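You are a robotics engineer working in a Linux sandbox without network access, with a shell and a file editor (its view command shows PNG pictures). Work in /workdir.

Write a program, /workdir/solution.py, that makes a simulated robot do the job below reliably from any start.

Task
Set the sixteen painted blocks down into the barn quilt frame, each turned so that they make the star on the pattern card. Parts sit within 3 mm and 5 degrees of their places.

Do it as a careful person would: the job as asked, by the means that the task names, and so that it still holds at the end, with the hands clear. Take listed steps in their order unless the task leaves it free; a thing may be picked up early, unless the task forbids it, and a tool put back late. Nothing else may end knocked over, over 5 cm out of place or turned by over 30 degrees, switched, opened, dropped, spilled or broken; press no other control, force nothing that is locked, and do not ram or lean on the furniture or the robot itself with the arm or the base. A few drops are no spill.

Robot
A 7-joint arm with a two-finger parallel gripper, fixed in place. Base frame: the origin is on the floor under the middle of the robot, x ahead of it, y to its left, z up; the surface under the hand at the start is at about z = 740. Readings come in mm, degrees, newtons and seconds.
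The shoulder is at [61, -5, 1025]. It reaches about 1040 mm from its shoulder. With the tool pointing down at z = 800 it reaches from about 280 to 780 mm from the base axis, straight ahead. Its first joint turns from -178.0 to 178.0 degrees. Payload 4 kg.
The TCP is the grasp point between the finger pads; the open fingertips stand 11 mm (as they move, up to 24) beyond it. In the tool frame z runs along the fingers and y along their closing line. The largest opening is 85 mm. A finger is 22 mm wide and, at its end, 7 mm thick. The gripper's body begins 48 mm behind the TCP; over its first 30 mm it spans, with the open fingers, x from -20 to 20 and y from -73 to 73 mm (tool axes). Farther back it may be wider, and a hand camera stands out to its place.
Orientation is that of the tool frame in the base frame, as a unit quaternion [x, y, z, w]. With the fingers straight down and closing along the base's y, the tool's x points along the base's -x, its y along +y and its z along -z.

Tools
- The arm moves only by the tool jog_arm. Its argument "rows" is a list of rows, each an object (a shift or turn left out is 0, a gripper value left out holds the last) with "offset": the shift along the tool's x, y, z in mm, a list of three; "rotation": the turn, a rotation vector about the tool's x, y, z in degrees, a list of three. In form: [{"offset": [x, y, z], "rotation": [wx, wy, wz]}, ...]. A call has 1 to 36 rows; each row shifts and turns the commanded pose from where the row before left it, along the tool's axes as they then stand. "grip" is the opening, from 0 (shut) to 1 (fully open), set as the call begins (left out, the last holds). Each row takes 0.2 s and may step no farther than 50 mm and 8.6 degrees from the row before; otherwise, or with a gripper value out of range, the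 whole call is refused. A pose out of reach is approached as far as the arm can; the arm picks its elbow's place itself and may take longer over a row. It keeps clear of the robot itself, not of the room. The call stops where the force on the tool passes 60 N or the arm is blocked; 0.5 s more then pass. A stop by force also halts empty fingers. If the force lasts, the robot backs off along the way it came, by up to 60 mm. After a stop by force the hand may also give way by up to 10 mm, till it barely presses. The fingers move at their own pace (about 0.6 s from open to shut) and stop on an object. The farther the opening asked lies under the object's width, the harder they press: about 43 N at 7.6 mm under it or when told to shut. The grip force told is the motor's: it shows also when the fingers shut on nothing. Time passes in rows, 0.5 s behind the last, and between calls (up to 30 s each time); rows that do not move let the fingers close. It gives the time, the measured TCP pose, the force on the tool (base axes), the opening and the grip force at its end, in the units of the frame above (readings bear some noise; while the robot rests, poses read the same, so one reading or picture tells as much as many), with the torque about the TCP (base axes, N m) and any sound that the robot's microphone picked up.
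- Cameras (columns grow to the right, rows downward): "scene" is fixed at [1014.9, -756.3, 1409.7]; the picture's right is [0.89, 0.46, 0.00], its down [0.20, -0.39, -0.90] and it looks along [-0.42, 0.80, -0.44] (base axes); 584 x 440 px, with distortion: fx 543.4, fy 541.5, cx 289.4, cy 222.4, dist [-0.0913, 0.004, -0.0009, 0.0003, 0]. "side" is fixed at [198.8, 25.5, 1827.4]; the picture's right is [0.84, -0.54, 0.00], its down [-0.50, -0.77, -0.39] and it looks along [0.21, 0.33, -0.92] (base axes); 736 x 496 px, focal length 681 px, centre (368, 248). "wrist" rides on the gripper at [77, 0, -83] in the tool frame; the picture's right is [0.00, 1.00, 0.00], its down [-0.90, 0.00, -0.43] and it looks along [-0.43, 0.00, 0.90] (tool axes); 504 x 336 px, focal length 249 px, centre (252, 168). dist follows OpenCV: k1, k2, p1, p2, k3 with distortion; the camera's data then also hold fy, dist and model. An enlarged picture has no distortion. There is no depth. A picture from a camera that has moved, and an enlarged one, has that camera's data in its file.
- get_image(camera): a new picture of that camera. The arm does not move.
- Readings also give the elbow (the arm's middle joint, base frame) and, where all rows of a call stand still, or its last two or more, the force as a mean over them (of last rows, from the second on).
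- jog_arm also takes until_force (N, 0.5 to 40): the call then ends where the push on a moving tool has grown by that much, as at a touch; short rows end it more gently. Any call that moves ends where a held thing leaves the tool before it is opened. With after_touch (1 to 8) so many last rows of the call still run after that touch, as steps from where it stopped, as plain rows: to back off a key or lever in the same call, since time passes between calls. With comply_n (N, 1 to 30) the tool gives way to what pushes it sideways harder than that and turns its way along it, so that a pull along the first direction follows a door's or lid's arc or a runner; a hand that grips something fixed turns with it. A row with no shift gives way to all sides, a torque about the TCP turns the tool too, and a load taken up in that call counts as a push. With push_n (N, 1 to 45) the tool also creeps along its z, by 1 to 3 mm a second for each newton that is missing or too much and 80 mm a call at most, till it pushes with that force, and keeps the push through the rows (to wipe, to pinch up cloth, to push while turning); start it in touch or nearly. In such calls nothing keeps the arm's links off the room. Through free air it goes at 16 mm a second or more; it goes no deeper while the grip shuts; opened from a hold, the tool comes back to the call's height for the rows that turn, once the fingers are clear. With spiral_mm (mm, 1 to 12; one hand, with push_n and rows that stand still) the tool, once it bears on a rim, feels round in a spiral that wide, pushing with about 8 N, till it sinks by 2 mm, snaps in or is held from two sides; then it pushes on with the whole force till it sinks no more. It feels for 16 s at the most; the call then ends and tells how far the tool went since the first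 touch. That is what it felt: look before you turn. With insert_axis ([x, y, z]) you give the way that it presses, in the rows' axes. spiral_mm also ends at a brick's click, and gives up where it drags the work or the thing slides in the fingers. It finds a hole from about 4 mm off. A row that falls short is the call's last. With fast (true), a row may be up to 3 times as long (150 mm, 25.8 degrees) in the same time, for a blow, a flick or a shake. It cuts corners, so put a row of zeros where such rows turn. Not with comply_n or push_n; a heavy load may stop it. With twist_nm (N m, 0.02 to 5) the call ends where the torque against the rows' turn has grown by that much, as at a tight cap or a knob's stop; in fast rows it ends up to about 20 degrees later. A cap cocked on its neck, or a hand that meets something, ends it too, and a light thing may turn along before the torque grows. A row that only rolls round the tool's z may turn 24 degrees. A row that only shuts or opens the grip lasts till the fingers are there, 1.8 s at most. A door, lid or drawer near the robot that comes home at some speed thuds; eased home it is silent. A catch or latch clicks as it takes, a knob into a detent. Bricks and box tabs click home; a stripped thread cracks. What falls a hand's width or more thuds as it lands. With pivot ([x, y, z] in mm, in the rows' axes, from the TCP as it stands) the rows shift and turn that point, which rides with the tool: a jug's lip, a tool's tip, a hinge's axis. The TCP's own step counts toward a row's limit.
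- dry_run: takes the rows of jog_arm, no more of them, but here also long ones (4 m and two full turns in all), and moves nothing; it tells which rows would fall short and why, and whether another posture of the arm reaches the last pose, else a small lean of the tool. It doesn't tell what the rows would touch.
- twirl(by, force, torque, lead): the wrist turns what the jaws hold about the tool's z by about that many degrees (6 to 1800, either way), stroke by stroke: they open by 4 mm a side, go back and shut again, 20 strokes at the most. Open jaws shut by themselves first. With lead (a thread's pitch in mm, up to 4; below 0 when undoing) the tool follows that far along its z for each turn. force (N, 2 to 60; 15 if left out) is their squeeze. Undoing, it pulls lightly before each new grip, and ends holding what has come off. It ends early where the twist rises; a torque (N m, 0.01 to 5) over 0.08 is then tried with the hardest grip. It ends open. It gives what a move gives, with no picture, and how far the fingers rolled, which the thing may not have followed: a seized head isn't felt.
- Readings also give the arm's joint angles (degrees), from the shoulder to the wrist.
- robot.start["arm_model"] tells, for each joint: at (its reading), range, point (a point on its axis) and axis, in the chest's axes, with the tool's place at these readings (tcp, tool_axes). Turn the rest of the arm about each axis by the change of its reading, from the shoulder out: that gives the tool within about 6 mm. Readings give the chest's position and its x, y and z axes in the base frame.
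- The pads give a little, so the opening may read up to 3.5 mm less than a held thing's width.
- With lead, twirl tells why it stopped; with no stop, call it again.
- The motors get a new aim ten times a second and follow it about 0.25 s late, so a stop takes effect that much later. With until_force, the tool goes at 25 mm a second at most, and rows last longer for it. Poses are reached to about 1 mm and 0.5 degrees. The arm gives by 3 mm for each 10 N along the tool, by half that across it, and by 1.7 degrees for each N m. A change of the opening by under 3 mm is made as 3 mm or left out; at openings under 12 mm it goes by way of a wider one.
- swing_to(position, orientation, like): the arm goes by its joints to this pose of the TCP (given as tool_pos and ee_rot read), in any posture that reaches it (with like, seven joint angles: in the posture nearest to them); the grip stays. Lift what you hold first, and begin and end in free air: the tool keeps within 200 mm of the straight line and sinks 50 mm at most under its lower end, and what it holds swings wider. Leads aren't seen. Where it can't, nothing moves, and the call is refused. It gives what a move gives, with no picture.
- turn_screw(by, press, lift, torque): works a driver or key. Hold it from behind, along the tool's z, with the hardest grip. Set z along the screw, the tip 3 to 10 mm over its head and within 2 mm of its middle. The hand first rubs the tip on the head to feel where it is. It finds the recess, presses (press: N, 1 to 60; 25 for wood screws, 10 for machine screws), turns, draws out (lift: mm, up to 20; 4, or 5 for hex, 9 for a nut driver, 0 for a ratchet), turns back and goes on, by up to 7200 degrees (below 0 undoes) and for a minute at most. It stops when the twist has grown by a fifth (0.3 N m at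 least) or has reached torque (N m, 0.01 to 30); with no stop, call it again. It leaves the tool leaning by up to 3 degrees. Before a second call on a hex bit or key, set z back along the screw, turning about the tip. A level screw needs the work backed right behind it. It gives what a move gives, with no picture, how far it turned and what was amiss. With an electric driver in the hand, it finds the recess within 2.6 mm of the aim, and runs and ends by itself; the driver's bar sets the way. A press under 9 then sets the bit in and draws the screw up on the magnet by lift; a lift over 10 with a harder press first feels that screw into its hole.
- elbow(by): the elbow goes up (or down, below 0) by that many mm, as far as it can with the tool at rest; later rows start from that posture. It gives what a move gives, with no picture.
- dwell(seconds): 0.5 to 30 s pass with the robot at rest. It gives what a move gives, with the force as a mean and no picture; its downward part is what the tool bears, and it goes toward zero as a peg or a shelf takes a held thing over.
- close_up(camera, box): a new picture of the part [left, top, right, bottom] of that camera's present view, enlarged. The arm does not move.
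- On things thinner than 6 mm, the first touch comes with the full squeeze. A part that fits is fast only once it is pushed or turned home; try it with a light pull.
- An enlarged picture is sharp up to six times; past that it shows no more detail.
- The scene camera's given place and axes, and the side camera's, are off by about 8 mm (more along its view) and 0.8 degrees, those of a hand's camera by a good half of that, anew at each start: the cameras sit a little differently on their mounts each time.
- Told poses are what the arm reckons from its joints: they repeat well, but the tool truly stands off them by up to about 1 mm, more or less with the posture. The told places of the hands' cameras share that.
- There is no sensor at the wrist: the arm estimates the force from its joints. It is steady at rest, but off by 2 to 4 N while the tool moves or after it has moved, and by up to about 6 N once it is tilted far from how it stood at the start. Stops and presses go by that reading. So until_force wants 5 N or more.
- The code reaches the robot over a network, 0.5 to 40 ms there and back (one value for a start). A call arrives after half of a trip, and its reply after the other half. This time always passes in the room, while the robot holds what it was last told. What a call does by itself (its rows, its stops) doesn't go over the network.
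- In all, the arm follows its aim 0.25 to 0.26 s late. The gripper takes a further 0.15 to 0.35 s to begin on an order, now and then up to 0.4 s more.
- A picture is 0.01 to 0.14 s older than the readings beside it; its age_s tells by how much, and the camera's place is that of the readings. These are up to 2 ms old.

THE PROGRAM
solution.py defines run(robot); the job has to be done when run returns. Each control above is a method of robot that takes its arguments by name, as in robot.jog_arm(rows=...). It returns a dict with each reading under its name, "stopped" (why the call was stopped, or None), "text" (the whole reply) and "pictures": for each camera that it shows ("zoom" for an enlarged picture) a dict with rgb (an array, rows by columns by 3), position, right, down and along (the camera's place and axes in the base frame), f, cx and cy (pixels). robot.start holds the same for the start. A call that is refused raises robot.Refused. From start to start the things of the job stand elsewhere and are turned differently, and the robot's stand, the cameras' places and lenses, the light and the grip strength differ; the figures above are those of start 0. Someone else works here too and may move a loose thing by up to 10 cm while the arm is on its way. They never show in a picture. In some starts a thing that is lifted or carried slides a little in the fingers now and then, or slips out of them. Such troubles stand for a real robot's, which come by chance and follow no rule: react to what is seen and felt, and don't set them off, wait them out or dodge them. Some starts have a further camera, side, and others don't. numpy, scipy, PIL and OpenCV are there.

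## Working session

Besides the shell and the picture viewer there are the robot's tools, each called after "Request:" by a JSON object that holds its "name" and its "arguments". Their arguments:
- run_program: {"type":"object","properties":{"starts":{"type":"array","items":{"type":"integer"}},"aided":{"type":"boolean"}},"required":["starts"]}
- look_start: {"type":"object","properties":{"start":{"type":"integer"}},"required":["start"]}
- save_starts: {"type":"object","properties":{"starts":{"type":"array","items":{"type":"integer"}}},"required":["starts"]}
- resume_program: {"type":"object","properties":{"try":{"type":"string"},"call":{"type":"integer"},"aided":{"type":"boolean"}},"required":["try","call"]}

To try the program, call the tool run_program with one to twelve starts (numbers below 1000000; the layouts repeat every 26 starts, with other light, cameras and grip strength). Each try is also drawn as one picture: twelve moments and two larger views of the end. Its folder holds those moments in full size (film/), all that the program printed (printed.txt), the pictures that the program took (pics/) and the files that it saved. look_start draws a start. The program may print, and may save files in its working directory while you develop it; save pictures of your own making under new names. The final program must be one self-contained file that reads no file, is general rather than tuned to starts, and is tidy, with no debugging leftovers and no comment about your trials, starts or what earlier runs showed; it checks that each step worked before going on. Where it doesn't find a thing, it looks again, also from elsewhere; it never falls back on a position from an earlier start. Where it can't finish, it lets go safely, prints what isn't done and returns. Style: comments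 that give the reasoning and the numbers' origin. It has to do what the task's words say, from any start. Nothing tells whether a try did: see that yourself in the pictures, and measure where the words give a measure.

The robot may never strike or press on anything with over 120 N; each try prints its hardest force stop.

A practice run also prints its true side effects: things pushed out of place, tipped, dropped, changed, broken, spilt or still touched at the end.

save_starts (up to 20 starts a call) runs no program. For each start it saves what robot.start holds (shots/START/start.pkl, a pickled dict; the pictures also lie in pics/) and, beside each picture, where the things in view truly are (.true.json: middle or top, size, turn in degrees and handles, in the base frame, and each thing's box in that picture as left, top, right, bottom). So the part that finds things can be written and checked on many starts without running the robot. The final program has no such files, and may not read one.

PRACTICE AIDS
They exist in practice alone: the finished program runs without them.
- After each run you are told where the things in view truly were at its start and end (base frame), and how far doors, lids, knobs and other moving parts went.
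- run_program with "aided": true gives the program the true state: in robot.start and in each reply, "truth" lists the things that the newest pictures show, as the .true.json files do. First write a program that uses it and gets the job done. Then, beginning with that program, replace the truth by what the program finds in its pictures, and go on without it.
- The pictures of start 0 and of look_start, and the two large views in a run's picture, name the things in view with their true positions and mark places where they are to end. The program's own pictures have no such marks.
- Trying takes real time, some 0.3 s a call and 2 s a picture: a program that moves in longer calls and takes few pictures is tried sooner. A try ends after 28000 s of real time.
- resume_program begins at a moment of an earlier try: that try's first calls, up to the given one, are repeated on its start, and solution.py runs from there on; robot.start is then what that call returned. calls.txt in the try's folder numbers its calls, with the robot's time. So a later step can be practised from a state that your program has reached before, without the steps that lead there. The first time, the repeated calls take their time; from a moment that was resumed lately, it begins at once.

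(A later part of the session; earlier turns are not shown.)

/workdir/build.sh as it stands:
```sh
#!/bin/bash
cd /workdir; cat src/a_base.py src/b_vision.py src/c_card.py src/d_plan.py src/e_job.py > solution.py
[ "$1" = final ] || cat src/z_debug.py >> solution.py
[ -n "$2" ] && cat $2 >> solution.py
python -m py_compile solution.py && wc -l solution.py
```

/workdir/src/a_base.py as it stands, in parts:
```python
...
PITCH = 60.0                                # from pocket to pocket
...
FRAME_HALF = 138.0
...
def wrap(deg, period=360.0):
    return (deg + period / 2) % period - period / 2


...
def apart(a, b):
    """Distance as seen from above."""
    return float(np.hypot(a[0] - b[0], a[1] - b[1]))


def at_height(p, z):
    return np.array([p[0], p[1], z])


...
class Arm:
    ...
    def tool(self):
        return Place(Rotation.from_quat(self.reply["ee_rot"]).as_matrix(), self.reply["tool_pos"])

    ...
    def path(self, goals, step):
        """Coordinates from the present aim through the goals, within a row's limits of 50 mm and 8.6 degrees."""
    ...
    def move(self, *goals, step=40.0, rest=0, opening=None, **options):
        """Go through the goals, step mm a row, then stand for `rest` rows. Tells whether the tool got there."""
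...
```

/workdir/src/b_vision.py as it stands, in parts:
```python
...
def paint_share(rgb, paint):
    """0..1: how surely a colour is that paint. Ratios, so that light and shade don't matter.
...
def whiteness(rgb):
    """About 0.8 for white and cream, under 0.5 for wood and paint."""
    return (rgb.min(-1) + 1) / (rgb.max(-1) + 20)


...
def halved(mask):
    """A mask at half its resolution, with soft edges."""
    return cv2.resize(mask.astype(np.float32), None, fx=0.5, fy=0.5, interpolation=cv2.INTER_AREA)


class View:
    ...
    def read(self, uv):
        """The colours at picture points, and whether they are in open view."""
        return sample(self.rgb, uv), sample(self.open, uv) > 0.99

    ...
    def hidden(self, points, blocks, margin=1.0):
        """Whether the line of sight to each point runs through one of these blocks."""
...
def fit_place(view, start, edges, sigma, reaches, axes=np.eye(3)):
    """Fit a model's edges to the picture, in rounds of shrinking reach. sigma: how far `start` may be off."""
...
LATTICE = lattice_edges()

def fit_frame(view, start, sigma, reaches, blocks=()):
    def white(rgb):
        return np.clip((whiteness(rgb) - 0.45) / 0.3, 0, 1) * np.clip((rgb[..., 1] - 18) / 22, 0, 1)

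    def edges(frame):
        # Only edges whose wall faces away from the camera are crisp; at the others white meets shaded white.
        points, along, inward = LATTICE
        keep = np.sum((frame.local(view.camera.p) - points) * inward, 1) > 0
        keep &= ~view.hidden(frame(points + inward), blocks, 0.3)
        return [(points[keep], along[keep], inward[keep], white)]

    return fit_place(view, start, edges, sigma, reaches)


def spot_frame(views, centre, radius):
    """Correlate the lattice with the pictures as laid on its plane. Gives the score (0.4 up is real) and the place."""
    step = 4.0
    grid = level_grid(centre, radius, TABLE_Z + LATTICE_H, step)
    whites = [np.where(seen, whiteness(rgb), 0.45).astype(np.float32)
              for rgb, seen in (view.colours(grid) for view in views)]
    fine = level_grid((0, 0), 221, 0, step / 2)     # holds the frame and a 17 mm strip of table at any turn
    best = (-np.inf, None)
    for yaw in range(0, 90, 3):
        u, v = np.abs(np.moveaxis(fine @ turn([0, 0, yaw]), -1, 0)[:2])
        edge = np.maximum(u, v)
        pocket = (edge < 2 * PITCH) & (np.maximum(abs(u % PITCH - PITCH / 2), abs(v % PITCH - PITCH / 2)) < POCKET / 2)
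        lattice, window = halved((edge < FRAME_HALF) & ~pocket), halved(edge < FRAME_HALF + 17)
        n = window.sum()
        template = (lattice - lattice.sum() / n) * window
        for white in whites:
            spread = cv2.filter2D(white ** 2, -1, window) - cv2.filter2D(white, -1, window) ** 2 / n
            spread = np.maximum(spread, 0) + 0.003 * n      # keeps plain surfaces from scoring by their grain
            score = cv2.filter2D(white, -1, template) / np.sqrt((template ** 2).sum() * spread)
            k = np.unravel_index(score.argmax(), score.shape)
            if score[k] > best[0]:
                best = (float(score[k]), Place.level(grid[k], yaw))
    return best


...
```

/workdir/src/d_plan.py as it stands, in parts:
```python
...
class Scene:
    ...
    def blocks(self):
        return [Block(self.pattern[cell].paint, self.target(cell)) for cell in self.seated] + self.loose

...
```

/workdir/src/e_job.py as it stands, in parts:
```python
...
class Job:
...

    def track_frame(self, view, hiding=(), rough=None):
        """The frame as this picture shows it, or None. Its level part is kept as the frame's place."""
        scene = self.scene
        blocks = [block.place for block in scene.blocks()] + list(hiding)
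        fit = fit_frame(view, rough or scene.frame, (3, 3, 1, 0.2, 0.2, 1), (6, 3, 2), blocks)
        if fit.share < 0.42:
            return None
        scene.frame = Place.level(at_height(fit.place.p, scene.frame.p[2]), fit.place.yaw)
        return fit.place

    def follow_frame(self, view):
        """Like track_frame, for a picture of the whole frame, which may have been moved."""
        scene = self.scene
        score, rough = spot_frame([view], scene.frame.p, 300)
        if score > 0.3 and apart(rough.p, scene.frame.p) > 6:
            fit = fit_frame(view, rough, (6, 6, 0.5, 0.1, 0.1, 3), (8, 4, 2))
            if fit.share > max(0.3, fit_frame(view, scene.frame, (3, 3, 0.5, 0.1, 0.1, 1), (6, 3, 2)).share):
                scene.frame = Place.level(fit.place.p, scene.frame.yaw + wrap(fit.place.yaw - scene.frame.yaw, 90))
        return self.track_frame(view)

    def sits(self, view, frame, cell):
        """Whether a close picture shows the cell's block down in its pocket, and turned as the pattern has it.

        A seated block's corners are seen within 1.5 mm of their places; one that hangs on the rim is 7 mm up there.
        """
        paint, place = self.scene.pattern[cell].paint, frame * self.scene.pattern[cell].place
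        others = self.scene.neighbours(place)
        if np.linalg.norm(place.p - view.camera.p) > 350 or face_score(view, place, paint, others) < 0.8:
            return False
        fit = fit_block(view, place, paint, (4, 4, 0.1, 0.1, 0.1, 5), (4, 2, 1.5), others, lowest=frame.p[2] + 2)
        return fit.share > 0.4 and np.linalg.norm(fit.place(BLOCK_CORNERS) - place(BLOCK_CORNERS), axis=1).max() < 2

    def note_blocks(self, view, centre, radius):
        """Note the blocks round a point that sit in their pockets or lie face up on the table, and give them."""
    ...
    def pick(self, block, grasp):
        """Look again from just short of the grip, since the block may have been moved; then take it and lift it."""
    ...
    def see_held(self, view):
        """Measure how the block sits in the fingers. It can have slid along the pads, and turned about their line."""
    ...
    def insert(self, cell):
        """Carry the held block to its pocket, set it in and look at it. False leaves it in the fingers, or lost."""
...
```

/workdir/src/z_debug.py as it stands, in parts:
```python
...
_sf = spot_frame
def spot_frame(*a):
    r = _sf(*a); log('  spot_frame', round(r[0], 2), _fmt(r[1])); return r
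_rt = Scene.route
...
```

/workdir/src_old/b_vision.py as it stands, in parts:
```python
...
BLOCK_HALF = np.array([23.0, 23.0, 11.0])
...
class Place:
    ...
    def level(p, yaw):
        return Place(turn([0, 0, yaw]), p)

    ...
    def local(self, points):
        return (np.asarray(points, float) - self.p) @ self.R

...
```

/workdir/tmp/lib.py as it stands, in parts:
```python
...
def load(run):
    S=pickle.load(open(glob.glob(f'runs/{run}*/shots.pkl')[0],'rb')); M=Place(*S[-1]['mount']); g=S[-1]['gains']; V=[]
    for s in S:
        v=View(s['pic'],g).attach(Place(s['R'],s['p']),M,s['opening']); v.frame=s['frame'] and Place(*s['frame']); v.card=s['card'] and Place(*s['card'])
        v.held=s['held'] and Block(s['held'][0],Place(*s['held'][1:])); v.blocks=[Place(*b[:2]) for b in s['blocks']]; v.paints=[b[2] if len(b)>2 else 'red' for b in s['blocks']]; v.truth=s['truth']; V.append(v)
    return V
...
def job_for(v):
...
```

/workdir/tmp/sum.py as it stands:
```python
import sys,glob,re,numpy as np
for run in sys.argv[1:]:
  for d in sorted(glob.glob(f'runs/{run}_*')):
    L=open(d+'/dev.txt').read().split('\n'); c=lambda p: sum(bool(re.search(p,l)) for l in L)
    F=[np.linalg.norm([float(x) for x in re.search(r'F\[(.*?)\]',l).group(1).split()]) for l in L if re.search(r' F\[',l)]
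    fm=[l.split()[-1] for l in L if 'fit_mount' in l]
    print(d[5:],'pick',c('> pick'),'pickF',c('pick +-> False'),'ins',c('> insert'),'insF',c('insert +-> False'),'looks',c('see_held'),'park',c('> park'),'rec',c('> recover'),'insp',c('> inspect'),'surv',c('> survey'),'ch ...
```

View /workdir/tmp/a.png

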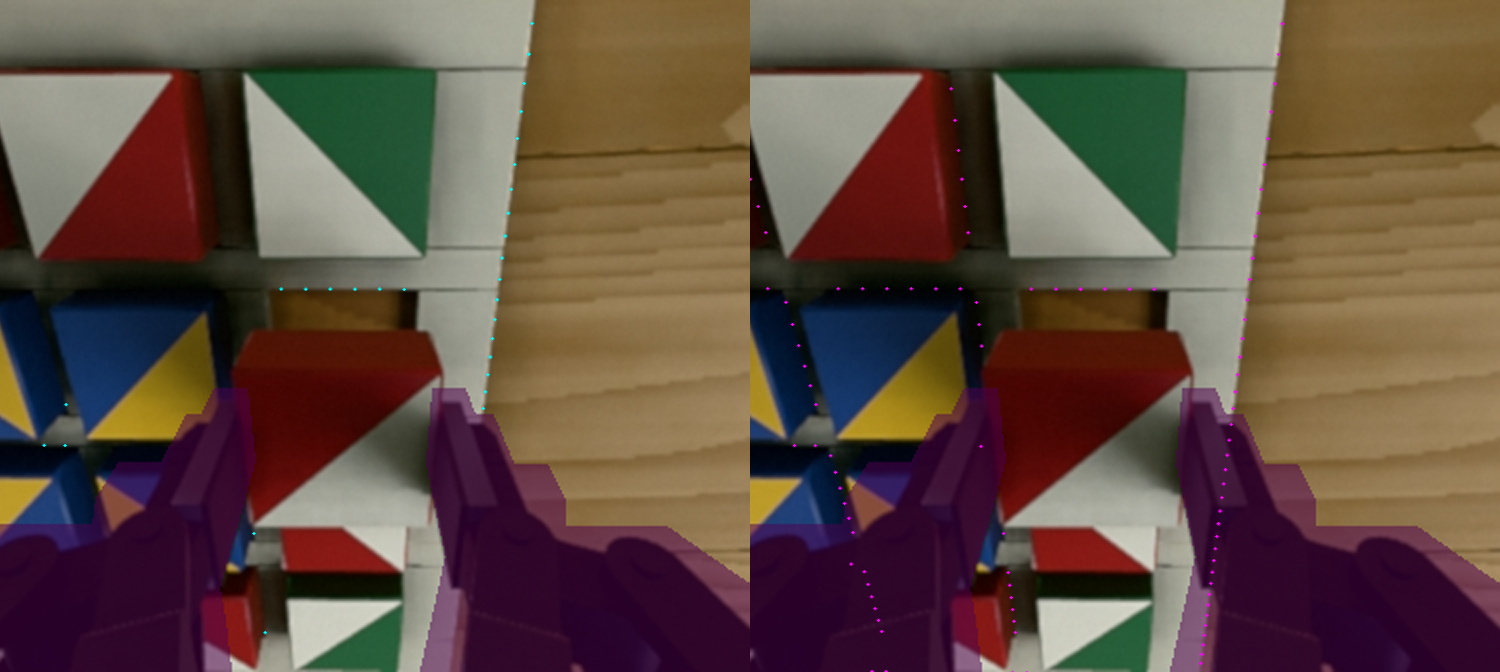

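```bash
cd /workdir && python - <<'EOF'
s=open('src/b_vision.py').read()
old=s[s.index('def fit_frame'):s.index('def spot_frame')]
new='''def fit_frame(view, start, sigma, reaches, seated=(), hiding=()):
    """Fit the frame, with the blocks seated in it (in its axes) and others (in the base frame) that may hide it."""
    def white(rgb):
        return np.clip((whiteness(rgb) - 0.45) / 0.3, 0, 1) * np.clip((rgb[..., 1] - 18) / 22, 0, 1)

    def edges(frame):
        # Only edges whose wall faces away from the camera are crisp; at the others white meets shaded white.
        points, along, inward = LATTICE
        keep = np.sum((frame.local(view.camera.p) - points) * inward, 1) > 0
        keep &= ~view.hidden(frame(points + inward), [frame * block.place for block in seated] + list(hiding), 0.3)
        # The rim of a filled pocket lies in deep shade, so its block's diagonal stands in for it.
        for paint, place in seated:
            keep &= np.abs(points - place.p)[:, :2].max(1) > PITCH / 2
            line = place([(s, -s, BLOCK_HALF[2]) for s in np.linspace(-15, 15, 6)])
            line = line[~view.hidden(frame(line), hiding)]
            across, to_paint = (np.tile(place.R @ v, (len(line), 1)) for v in ((1, -1, 0), (-1, -1, 0)))
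            yield line, across, to_paint, lambda rgb: paint_share(rgb, paint)
        yield points[keep], along[keep], inward[keep], white

    return fit_place(view, start, edges, sigma, reaches)


'''
s=s.replace(old,new)
s=s.replace('''def spot_frame(views, centre, radius):
    """Correlate the lattice with the pictures as laid on its plane. Gives the score (0.4 up is real) and the place."""
''','''def spot_frame(views, centre, radius, empty=True):
    """Correlate the lattice with the pictures as laid on its plane. Gives the score (0.4 up is real) and the place.

    Of a frame that isn't empty, only the border is used.
    """
''')
s=s.replace("""        lattice, window = halved((edge < FRAME_HALF) & ~pocket), halved(edge < FRAME_HALF + 17)
        n = window.sum()
        template = (lattice - lattice.sum() / n) * window
""","""        window = (edge < FRAME_HALF + 17) & (empty | (edge > 2 * PITCH))
        lattice, window = halved((edge < FRAME_HALF) & ~pocket & window), halved(window)
        n = window.sum()
        template = lattice - window * lattice.sum() / n
""")
open('src/b_vision.py','w').write(s)
s=open('src/e_job.py').read()
old=s[s.index('    def track_frame'):s.index('    def sits')]
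new='''    def track_frame(self, view, hiding=(), rough=None):
        """The frame as this picture shows it, or None. Its level part is kept as the frame's place."""
        scene = self.scene
        fit = fit_frame(view, rough or scene.frame, (3, 3, 1, 0.2, 0.2, 1), (6, 3, 2),
                        [scene.pattern[cell] for cell in scene.seated], [b.place for b in scene.loose] + list(hiding))
        if fit.share < 0.42:
            return None
        scene.frame = Place.level(at_height(fit.place.p, scene.frame.p[2]), fit.place.yaw)
        return fit.place

    def follow_frame(self, view):
        """Like track_frame, for a picture of the whole frame, which may have been moved."""
        old = self.scene.frame
        score, rough = spot_frame([view], old.p, 300, empty=False)
        rough = Place.level(at_height(rough.p, old.p[2]), old.yaw + wrap(rough.yaw - old.yaw, 90))
        return (score > 0.4 and self.track_frame(view, rough=rough)) or self.track_frame(view)

'''
s=s.replace(old,new)
open('src/e_job.py','w').write(s)
s=open('src/z_debug.py').read()
s=s.replace("def spot_frame(*a):\n    r = _sf(*a)","def spot_frame(*a, **k):\n    r = _sf(*a, **k)")
open('src/z_debug.py','w').write(s)
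EOF
cat > tmp/t18.py <<'EOF'
import sys; sys.path.insert(0,'tmp')
exec(open('tmp/lib.py').read())
for run in ('010_start14','009_start8','009_start5'):
  V=load(run); o=[]; last=-1; sp=[]
  for k,v in enumerate(V):
    if k<9: continue
    j=job_for(v); sc=j.scene
    if 940<v.tool.p[2]<960 and len(sp)<4:
        s,r=spot_frame([v],sc.frame.p+(50,30,0),300,False); f=j.follow_frame(v); sp.append((len(sc.seated),round(s,2),round(apart(r.p,v.frame.p),1),f and round(apart(f.p,v.frame.p),1)))
    if not v.held or v.tool.p[2]>900 or len(sc.seated)==last: continue
    last=len(sc.seated); j.held=v.held; b=j.see_held(v)
    ff=fit_frame(v,v.frame,(3,3,1,.2,.2,1),(6,3,2),[sc.pattern[c] for c in sc.seated],[b])
    f0=fit_frame(v,v.frame,(3,3,1,.2,.2,1),(6,3,2),[],[x.place for x in sc.blocks()]+[b])
    q=f0.place.local(b.p)*(1,1,0)
    o.append('%d:%.2f/%d/%.1f'%(len(sc.seated),ff.share,len(ff.matches[0]),np.linalg.norm(ff.place(q)-f0.place(q))))
  print(o,sp)
EOF
python tmp/t18.py
```

```text
['0:0.86/115/0.0', '1:0.92/78/0.0', '2:0.92/101/0.0', '3:0.89/116/0.1', '4:0.92/120/0.1', '5:0.93/112/0.1', '6:0.82/85/0.2', '7:0.90/98/0.1', '8:0.84/68/0.0', '9:0.84/107/0.2', '10:0.91/98/0.1', '11:0.87/77/0.0', '12:0.78/58/0.2', '13:0.74/62/0.3', '14:0.79/90/0.2', '15:0.74/53/0.1'] [(15, 0.49, 2.8, 1.1), (15, 0.5, 2.8, 1.0), (15, 0.5, 2.8, 0.5), (15, 0.5, 2.8, 0.6)]
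['1:0.93/116/0.0', '2:0.84/84/0.5', '3:0.92/137/0.0', '4:0.96/125/0.0', '5:0.95/121/0.0', '6:0.92/90/0.0', '7:0.89/73/0.3', '8:0.84/91/0.6', '9:0.84/81/0.5', '10:0.90/67/0.3', '11:0.91/106/0.3', '12:0.84/69/0.5', '13:0.83/89/0.6', '14:0.86/36/1.2'] [(15, 0.75, 2.8, 0.8), (15, 0.74, 2.8, 0.1), (15, 0.74, 2.8, 0.2), (15, 0.74, 2.8, 0.3)]
['1:0.93/147/0.1', '2:0.92/103/0.1', '3:0.90/95/0.0', '4:0.92/62/0.4', '5:0.92/112/0.1', '6:0.93/141/0.1', '7:0.85/94/0.2', '8:0.87/133/0.1', '9:0.85/78/0.5', '10:0.84/73/1.1', '11:0.83/55/1.3', '12:0.89/68/0.1', '13:0.81/81/0.4', '14:0.88/78/0.7', '15:0.81/61/1.3'] [(16, 0.72, 2.8, 0.3), (16, 0.72, 2.8, 0.1), (16, 0.72, 2.8, 0.9), (16, 0.72, 2.8, 0.8)]
```

```bash
cd /workdir && sed -i 's/if fit.share < 0.42:/if fit.share < 0.5:/' src/e_job.py && ./build.sh dev && sed -i "s/'looks',c('see_held'),/'looks',c('see_held'),'spiral',c('feel_down'),'tumb',c('> note_tumbled'),'search',c('> search'),/; s/'surv',c('> survey'),//" tmp/sum.py
cat > tmp/odd.sh <<'EOF'
#!/bin/bash
# the unusual lines of a trace
grep -v "^  move.*True\|shot\|track_frame.*-> P\|see_held.*-> P\|  grip\|True  *\(cpu.*\)\?$\|swing\|620\]\|-> None  *\(cpu.*\)\?$\|spot_frame\|follow_frame\|fit_mount\|calibrate\|> survey" runs/$1*/dev.txt | sed -E 's/ j\[[^]]*\]//; s/; the commanded pose.*//' | cut -c1-${2:-170} | grep -v "^> insert\|note_blocks.*, 40\] -> \[[a-z]\|note_blocks.*, 140\] -> \[[a-z]\|^> pick.*751\. *\] y[-0-9.]* t0.0), G.* d1"
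EOF
chmod +x tmp/odd.sh
```

```text
1562 solution.py
```

Request:
{"name": "run_program", "arguments": {"starts": [8,1,2,3]}}

```text
start 8: the program ran to its end; ended at 471 s after 299 calls; force stops 0; side effects: none; picture: runs/011_start8/film.png
truly, at the start (base frame, mm): barn quilt frame middle [496.0, 391.0, 750.0], turned -43.0 degrees; quilt block middle [491.0, 129.0, 751.0], turned -159.0 degrees; quilt block middle [617.0, 62.0, 751.0], turned 176.0 degrees; quilt block middle [288.0, 475.0, 751.0], turned -62.0 degrees; quilt block middle [654.0, -19.0, 751.0], turned 112.0 degrees; quilt block middle [197.0, 586.0, 751.0], turned 52.0 degrees; quilt block middle [208.0, 429.0, 751.0], turned 90.0 degrees; quilt block middle [781.0, 89.0, 751.0], turned -135.0 degrees; quilt block middle [509.0, 813.0, 751.0], turned 95.0 degrees; quilt block middle [639.0, 174.0, 751.0], turned -71.0 degrees; quilt block middle [846.0, 197.0, 751.0], turned 13.0 degrees; quilt block middle [681.0, 277.0, 751.0], turned -168.0 degrees; quilt block middle [412.0, 580.0, 751.0], turned 105.0 degrees; quilt block middle [469.0, 724.0, 751.0], turned 127.0 degrees; quilt block middle [294.0, 316.0, 751.0], turned -138.0 degrees; quilt block middle [324.0, 634.0, 751.0], turned 170.0 degrees
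truly, at the end (base frame, mm): barn quilt frame middle [496.0, 390.0, 750.0], turned -43.0 degrees; quilt block middle [454.0, 389.0, 765.0], turned -134.0 degrees; quilt block middle [495.0, 432.0, 765.0], turned 137.0 degrees; quilt block middle [497.0, 349.0, 765.0], turned -43.0 degrees; quilt block middle [538.0, 392.0, 765.0], turned 48.0 degrees; quilt block middle [536.0, 476.0, 765.0], turned 138.0 degrees; quilt block middle [412.0, 345.0, 765.0], turned 46.0 degrees; quilt block middle [581.0, 350.0, 765.0], turned 47.0 degrees; quilt block middle [579.0, 435.0, 765.0], turned -133.0 degrees; quilt block middle [451.0, 473.0, 765.0], turned -43.0 degrees; quilt block middle [456.0, 305.0, 765.0], turned -44.0 degrees; quilt block middle [409.0, 431.0, 765.0], turned -134.0 degrees; quilt block middle [540.0, 307.0, 765.0], turned 137.0 degrees; quilt block middle [623.0, 393.0, 765.0], turned -44.0 degrees; quilt block middle [499.0, 264.0, 765.0], turned -133.0 degrees; quilt block middle [368.0, 387.0, 765.0], turned 136.0 degrees
seated 16 loose 0 t 471.3 shots 62

start 1: the program ran to its end; ended at 418 s after 267 calls; force stops 0; side effects: none; picture: runs/011_start1/film.png
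truly, at the start (base frame, mm): barn quilt frame middle [502.0, 363.0, 750.0], turned -47.0 degrees; quilt block middle [766.0, 86.0, 751.0], turned 141.0 degrees; quilt block middle [801.0, 155.0, 751.0], turned -62.0 degrees; quilt block middle [182.0, 458.0, 751.0], turned -152.0 degrees; quilt block middle [561.0, 100.0, 751.0], turned 56.0 degrees; quilt block middle [236.0, 668.0, 751.0], turned -36.0 degrees; quilt block middle [340.0, 668.0, 751.0], turned 77.0 degrees; quilt block middle [618.0, 180.0, 751.0], turned -125.0 degrees; quilt block middle [344.0, 523.0, 751.0], turned -114.0 degrees; quilt block middle [394.0, 187.0, 751.0], turned 14.0 degrees; quilt block middle [790.0, 268.0, 751.0], turned -26.0 degrees; quilt block middle [684.0, 134.0, 751.0], turned -19.0 degrees; quilt block middle [414.0, 564.0, 751.0], turned 164.0 degrees; quilt block middle [253.0, 400.0, 751.0], turned 19.0 degrees; quilt block middle [169.0, 586.0, 751.0], turned 174.0 degrees; quilt block middle [446.0, 714.0, 751.0], turned 60.0 degrees
truly, at the end (base frame, mm): barn quilt frame middle [501.0, 360.0, 750.0], turned -48.0 degrees; quilt block middle [543.0, 359.0, 765.0], turned 42.0 degrees; quilt block middle [499.0, 317.0, 765.0], turned -48.0 degrees; quilt block middle [458.0, 363.0, 765.0], turned -138.0 degrees; quilt block middle [503.0, 403.0, 765.0], turned 132.0 degrees; quilt block middle [455.0, 277.0, 765.0], turned -48.0 degrees; quilt block middle [463.0, 447.0, 765.0], turned -48.0 degrees; quilt block middle [588.0, 398.0, 765.0], turned -138.0 degrees; quilt block middle [418.0, 407.0, 765.0], turned -138.0 degrees; quilt block middle [415.0, 322.0, 765.0], turned 42.0 degrees; quilt block middle [539.0, 273.0, 765.0], turned 132.0 degrees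; quilt block middle [584.0, 314.0, 765.0], turned 42.0 degrees; quilt block middle [547.0, 443.0, 765.0], turned 132.0 degrees; quilt block middle [628.0, 354.0, 765.0], turned -48.0 degrees; quilt block middle [494.0, 233.0, 765.0], turned -138.0 degrees; quilt block middle [374.0, 366.0, 765.0], turned 132.0 degrees
seated 16 loose 0 t 418.2 shots 59

start 2: the program ran to its end; ended at 486 s after 308 calls; force stops 0; side effects: none; picture: runs/011_start2/film.png
truly, at the start (base frame, mm): barn quilt frame middle [446.0, 447.0, 750.0], turned -38.0 degrees; quilt block middle [575.0, 208.0, 751.0], turned 165.0 degrees; quilt block middle [679.0, 240.0, 751.0], turned 72.0 degrees; quilt block middle [394.0, 216.0, 751.0], turned -109.0 degrees; quilt block middle [770.0, 165.0, 751.0], turned 137.0 degrees; quilt block middle [309.0, 312.0, 751.0], turned -41.0 degrees; quilt block middle [210.0, 555.0, 751.0], turned 72.0 degrees; quilt block middle [665.0, 361.0, 751.0], turned -2.0 degrees; quilt block middle [86.0, 596.0, 751.0], turned -20.0 degrees; quilt block middle [534.0, 107.0, 751.0], turned -156.0 degrees; quilt block middle [835.0, 397.0, 751.0], turned 1.0 degrees; quilt block middle [874.0, 296.0, 751.0], turned 111.0 degrees; quilt block middle [342.0, 677.0, 751.0], turned 56.0 degrees; quilt block middle [415.0, 744.0, 751.0], turned -6.0 degrees; quilt block middle [237.0, 358.0, 751.0], turned 175.0 degrees; quilt block middle [183.0, 678.0, 751.0], turned -165.0 degrees
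truly, at the end (base frame, mm): barn quilt frame middle [445.0, 447.0, 750.0], turned -39.0 degrees; quilt block middle [440.0, 490.0, 765.0], turned 141.0 degrees; quilt block middle [487.0, 452.0, 765.0], turned 52.0 degrees; quilt block middle [403.0, 443.0, 765.0], turned -129.0 degrees; quilt block middle [450.0, 405.0, 765.0], turned -37.0 degrees; quilt block middle [393.0, 527.0, 765.0], turned -39.0 degrees; quilt block middle [366.0, 396.0, 765.0], turned 51.0 degrees; quilt block middle [412.0, 358.0, 765.0], turned -39.0 degrees; quilt block middle [534.0, 415.0, 765.0], turned 52.0 degrees; quilt block middle [478.0, 536.0, 765.0], turned 141.0 degrees; quilt block middle [524.0, 499.0, 765.0], turned -129.0 degrees; quilt block middle [356.0, 480.0, 765.0], turned -129.0 degrees; quilt block middle [496.0, 367.0, 765.0], turned 141.0 degrees; quilt block middle [430.0, 574.0, 765.0], turned 51.0 degrees; quilt block middle [318.0, 433.0, 765.0], turned 141.0 degrees; quilt block middle [571.0, 462.0, 765.0], turned -38.0 degrees
seated 16 loose 0 t 485.7 shots 65

start 3: the program ran to its end; ended at 406 s after 263 calls; force stops 0; side effects: none; picture: runs/011_start3/film.png
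truly, at the start (base frame, mm): barn quilt frame middle [428.0, 371.0, 750.0], turned -45.0 degrees; quilt block middle [757.0, 298.0, 751.0], turned -28.0 degrees; quilt block middle [581.0, 2.0, 751.0], turned -142.0 degrees; quilt block middle [264.0, 271.0, 751.0], turned 121.0 degrees; quilt block middle [392.0, 128.0, 751.0], turned 49.0 degrees; quilt block middle [217.0, 700.0, 751.0], turned -72.0 degrees; quilt block middle [385.0, 695.0, 751.0], turned -47.0 degrees; quilt block middle [741.0, 161.0, 751.0], turned -92.0 degrees; quilt block middle [172.0, 541.0, 751.0], turned -98.0 degrees; quilt block middle [548.0, 209.0, 751.0], turned -25.0 degrees; quilt block middle [503.0, 124.0, 751.0], turned 102.0 degrees; quilt block middle [606.0, 259.0, 751.0], turned -167.0 degrees; quilt block middle [45.0, 514.0, 751.0], turned -60.0 degrees; quilt block middle [219.0, 448.0, 751.0], turned -22.0 degrees; quilt block middle [347.0, 609.0, 751.0], turned -11.0 degrees; quilt block middle [296.0, 511.0, 751.0], turned -153.0 degrees
truly, at the end (base frame, mm): barn quilt frame middle [428.0, 371.0, 750.0], turned -45.0 degrees; quilt block middle [428.0, 329.0, 765.0], turned -45.0 degrees; quilt block middle [429.0, 414.0, 765.0], turned 135.0 degrees; quilt block middle [385.0, 371.0, 765.0], turned -135.0 degrees; quilt block middle [471.0, 372.0, 765.0], turned 45.0 degrees; quilt block middle [343.0, 329.0, 765.0], turned 45.0 degrees; quilt block middle [512.0, 329.0, 765.0], turned 45.0 degrees; quilt block middle [385.0, 456.0, 765.0], turned -45.0 degrees; quilt block middle [343.0, 414.0, 765.0], turned -135.0 degrees; quilt block middle [386.0, 286.0, 765.0], turned -45.0 degrees; quilt block middle [470.0, 456.0, 765.0], turned 135.0 degrees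; quilt block middle [470.0, 286.0, 765.0], turned 135.0 degrees; quilt block middle [513.0, 414.0, 765.0], turned -135.0 degrees; quilt block middle [556.0, 371.0, 765.0], turned -45.0 degrees; quilt block middle [428.0, 499.0, 765.0], turned 45.0 degrees; quilt block middle [428.0, 244.0, 765.0], turned -135.0 degrees
seated 16 loose 0 t 406.2 shots 58
```

```bash
cd /workdir && python tmp/sum.py 011; for s in 8 1 2 3; do echo == $s; tmp/odd.sh 011_start$s | tail -n +2; done
```

```text
011_start1 pick 17 pickF 0 ins 17 insF 2 looks 16 spiral 3 tumb 0 search 0 park 1 rec 2 insp 2 chk 1 follow 2 left 2 mvF 6 via 0 noroute 0 swing 1 Fmax 12 cal ['0.18'] seated 16 loose 0 t 418.2 shots 59
011_start2 pick 20 pickF 0 ins 17 insF 2 looks 15 spiral 3 tumb 0 search 0 park 3 rec 2 insp 3 chk 1 follow 2 left 2 mvF 4 via 0 noroute 0 swing 0 Fmax 10 cal ['0.2'] seated 16 loose 0 t 485.7 shots 65
011_start3 pick 16 pickF 0 ins 16 insF 0 looks 16 spiral 2 tumb 0 search 0 park 0 rec 0 insp 1 chk 1 follow 2 left 0 mvF 2 via 0 noroute 0 swing 0 Fmax 14 cal ['0.14'] seated 16 loose 0 t 406.2 shots 58
011_start8 pick 18 pickF 0 ins 16 insF 0 looks 17 spiral 6 tumb 0 search 0 park 2 rec 0 insp 0 chk 1 follow 2 left 0 mvF 6 via 0 noroute 0 swing 1 Fmax 15 cal ['0.21'] seated 16 loose 0 t 471.3 shots 62
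== 8
  note_strays [[view, view, view, view, view, view, view]] -> None [] 
  move [P([412.5 346.6 787.5] y46.3 t0.8)] -> False t94 err[0.4 1.1 6.3] F[-4.6 -3.5 13.9] w45.8   
  feel_down [] -> None t98 err F[-0.3  1.4  0.8] w45.8 stopped in row 1: it sank and bears again, or is held from two sides
  move [P([496.5 433.1 787.2] y46.5 t1.0)] -> False t154 err[-0.4  0.9  6. ] F[-2.1 -0.6  8.4] w45.8   
  feel_down [] -> None t157 err F[-1.5  0.4  1.4] w45.8 stopped in row 1: it sank and bears again, or is held from two sides
  move [P([539.9 394.7 787.9] y46.7 t0.2)] -> False t175 err[ 0.1 -0.7  5.6] F[-2.9 -3.7  8.8] w45.8   
  feel_down [] -> None t178 err F[-1.  -1.4  0.7] w45.8 stopped in row 1: it sank and bears again, or is held from two sides
  move [P([535.2 478.7 787.2] y46.6 t0.3)] -> False t199 err[ 0.3 -0.3  6. ] F[-3.1 -3.4 11.4] w45.8   
  feel_down [] -> None t201 err F[-1.8 -0.4  0.5] w45.8 stopped in row 1: it sank and bears again, or is held from two sides
  move [P([452.  473.5 785.6] y46.2 t0.4)] -> False t218 err[0.2 0.  7.8] F[-2.2 -1.4 11.8] w45.8   
  feel_down [] -> None t222 err F[-0.2 -0.1  3. ] w45.8 stopped in row 1: it sank and bears again, or is held from two sides
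  move [P([539.1 308.5 787.5] y46.5 t0.7)] -> False t238 err[ 0.7 -0.4  6. ] F[-5.3 -4.9 10. ] w45.8   
  feel_down [] -> None t245 err F[-0.6 -3.   4.7] w45.8  t: 244.9 | tool_pos: [540.8, 300.6, 794.3] | ee_rot: [0.929, 0.371, 0.0, -0.001] | ft_force: [-0.6, -3.0, 4.7] | 
> pick [green:P([468.4 725.3 751. ] y-52.6 t0.0), G(c17.0 P([ 0.  -8.  17.6] y90.0 t30.0) o62 d0)]
> park []
  note_blocks [[375.3 551.  751.1], 70] -> [green:P([376.  550.7 751. ] y-29.8 t0.0)]  
> pick [red:P([508.8 813.6 751. ] y-84.6 t0.0), G(c46.5 P([  6.5 -11.3  14.9] y120.0 t54.0) o78 d0)]
> park []
  note_blocks [[375.  551.  751.1], 70] -> [red:P([382.1 561.2 751. ] y-41.5 t0.0)]  
> check_frame []
== 1
  note_strays [[view, view, view, view, view, view, view]] -> None [] 
  move [P([629.5 358.6 786.7] y42.8 t0.3)] -> False t79 err[ 0.2 -0.3  5.8] F[-3.8 -1.2  7.2] w46.1   
  feel_down [] -> None t81 err F[0.4 0.1 1.6] w46.1 stopped in row 1: it sank and bears again, or is held from two sides
  see_held [] -> None green:P([ 0.3 -0.  23. ] y-0.4 t6.1)DOWN 
  insert  -> False  
> park []
  move [P([584.2 163.7 824. ] y17.4 t6.0)] -> False t189 err[-79.7  69.1  -0.5] F[ 1.1  0.1 -0.2] w33.7 stopped in row 1: the held thing left the tool
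  park  -> False  
> recover []
> inspect [[502.8 231.3 800.6]]
  note_blocks [[502.8 231.3 800.6], 170] -> [green:P([497.4 235.9 765.2] y42.8 t0.0)]  
  move [P([506.9 490.  787.5] y42.9 t0.5)] -> False t229 err[-0.   0.7  5.3] F[-2.8 -1.8  6.6] w46.1   
  feel_down [] -> None t232 err F[ 2.3 -0.4  1. ] w46.1 stopped in row 1: it sank and bears again, or is held from two sides
  move [P([497.3 318.  788.4] y43.1 t18.6)] -> False t331 err[ 0.4 -0.5  5.5] F[-2.4 -3.4 10.9] w46.1   
  feel_down [] -> None t348 err F[4.5 9.1 5.3] w46.1  t: 347.8 | tool_pos: [495.2, 314.0, 788.2] | ee_rot: [0.92, 0.353, 0.16, -0.054] | ft_force: [4.5, 9.1, 5.3] | mean 
  move [P([481.1 302.4 856. ] y42.1 t19.3)] -> False t351 err[-1.5 -7.1 -5.4] F[ 0.8 -0.6  0.6] w50.0   
  move [P([378.2 363.1 822.1] y131.7 t18.1)] -> False t388 err[18.3 94.6  0.2] F[1.6 0.3 1. ] w34.0 stopped in row 8: the held thing left the tool
  insert  -> False  
> recover []
> inspect [[394.2 461.7 800.9]]
  note_blocks [[394.2 461.7 800.9], 170] -> [green:P([408.2 505.2 751. ] y-75.6 t0.0)]  
> check_frame []
== 2
  note_strays [[view, view, view, view, view, view, view]] -> None [[319.5 318.  751. ]] 
> inspect [[319.5 318.  751. ]]
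  note_blocks [[319.5 318.  751. ], 170] -> [red:P([308.9 311.9 751. ] y138.9 t0.0), green:P([237.4 358.2 751. ] y-4.3 t0.0), blue:P([394.4 216.6 751. ] y72.0 t0.0)]  
  move [P([319.7 432.8 823.2] y51.4 t0.2)] -> False t92 err[ 1.   0.2 -0.2] F[ 0.8 -0.9  0.2] w34.0 stopped in row 5: the held thing left the tool
  insert  -> False  
> recover []
> inspect [[321.  433.  800.8]]
  note_blocks [[321.  433.  800.8], 170] -> [green:P([319.8 433.1 765.1] y-38.6 t0.0), red:P([308.6 312.1 751. ] y138.9 t0.0), red:P([209.9 555.2 751. ] y-107.7 t0.0)]  
  move [P([535.3 414.5 790.3] y51.8 t1.9)] -> False t214 err[0.4 0.9 5.8] F[ 0.1 -1.7  9.5] w45.9   
  feel_down [] -> None t225 err F[0.8 0.  1.5] w46.2 stopped in row 1: it sank and bears again, or is held from two sides
  move [P([572.9 463.5 787.9] y51.6 t1.3)] -> False t268 err[-0.1  0.1  5.1] F[-2.2 -3.1  7.7] w45.9   
  feel_down [] -> None t270 err F[ 0.6 -0.1  1.8] w45.9 stopped in row 1: it sank and bears again, or is held from two sides
  move [P([413.9 357.7 824.8] y51.8 t5.8)] -> False t283 err[116.8  -0.7  -0.6] F[2.8 0.7 0.8] w34.0 stopped in row 4: the held thing left the tool
  insert  -> False  
> recover []
> inspect [[530.9 358.8 800.4]]
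  note_blocks [[530.9 358.8 800.4], 170] -> [red:P([589.6 352.1 751. ] y146.9 t0.0)]  
  feel_down [] -> None t341 err F[1.4 2.2 7.4] w46.2  t: 340.6 | tool_pos: [453.0, 402.2, 791.5] | ee_rot: [0.945, -0.312, -0.087, -0.042] | ft_force: [1.4, 2.2, 7.4] | m
> pick [green:P([415.5 745.1 751. ] y174.8 t0.0), G(c18.4 P([ 0.   9.5 17.3] y-90.0 t36.0) o62 d0)]
> park []
  note_blocks [[305.3 587.6 751.1], 70] -> [green:P([304.1 588.1 751. ] y157.3 t0.0)]  
> pick [red:P([875.2 295.7 751. ] y-69.0 t0.0), G(c17.3 P([ 0.  -8.  17.6] y90.0 t30.0) o62 d0)]
> park []
  note_blocks [[665.3 207.3 751.1], 70] -> [red:P([665.4 207.1 751. ] y-71.3 t0.0)]  
> pick [red:P([835.4 396.9 751. ] y-179.0 t0.0), G(c28.7 P([ 4.5  9.8 16.8] y-115.0 t42.0) o77 d0)]
> park []
  note_blocks [[625.1 287.3 751.2], 70] -> [red:P([634.4 293.5 751. ] y117.2 t0.0)]  
> check_frame []
== 3
  note_strays [[view, view, view, view, view, view, view]] -> None [[318.5 229.5 751. ]] 
> inspect [[318.5 229.5 751. ]]
  note_blocks [[318.5 229.5 751. ], 170] -> [green:P([309.2 211.  751. ] y-83.4 t0.0), blue:P([391.7 129.1 751. ] y-130.8 t0.0), blue:P([263.8 271.8 751. ] y-59.2 t0.0)] 
  move [P([554.5 371.5 787.2] y45.1 t0.6)] -> False t102 err[ 0.3 -0.2  5.5] F[-0.8 -1.8  9.4] w46.0   
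  feel_down [] -> None t105 err F[ 1.4  0.2 -0.6] w46.0 stopped in row 1: it sank and bears again, or is held from two sides
  move [P([471.  287.7 787.3] y45.0 t0.5)] -> False t276 err[-0.9  0.5  5.7] F[-3.  -4.5 12.6] w46.0   
  feel_down [] -> None t278 err F[1.7 1.  0.9] w46.0 stopped in row 1: it sank and bears again, or is held from two sides
> check_frame []
```

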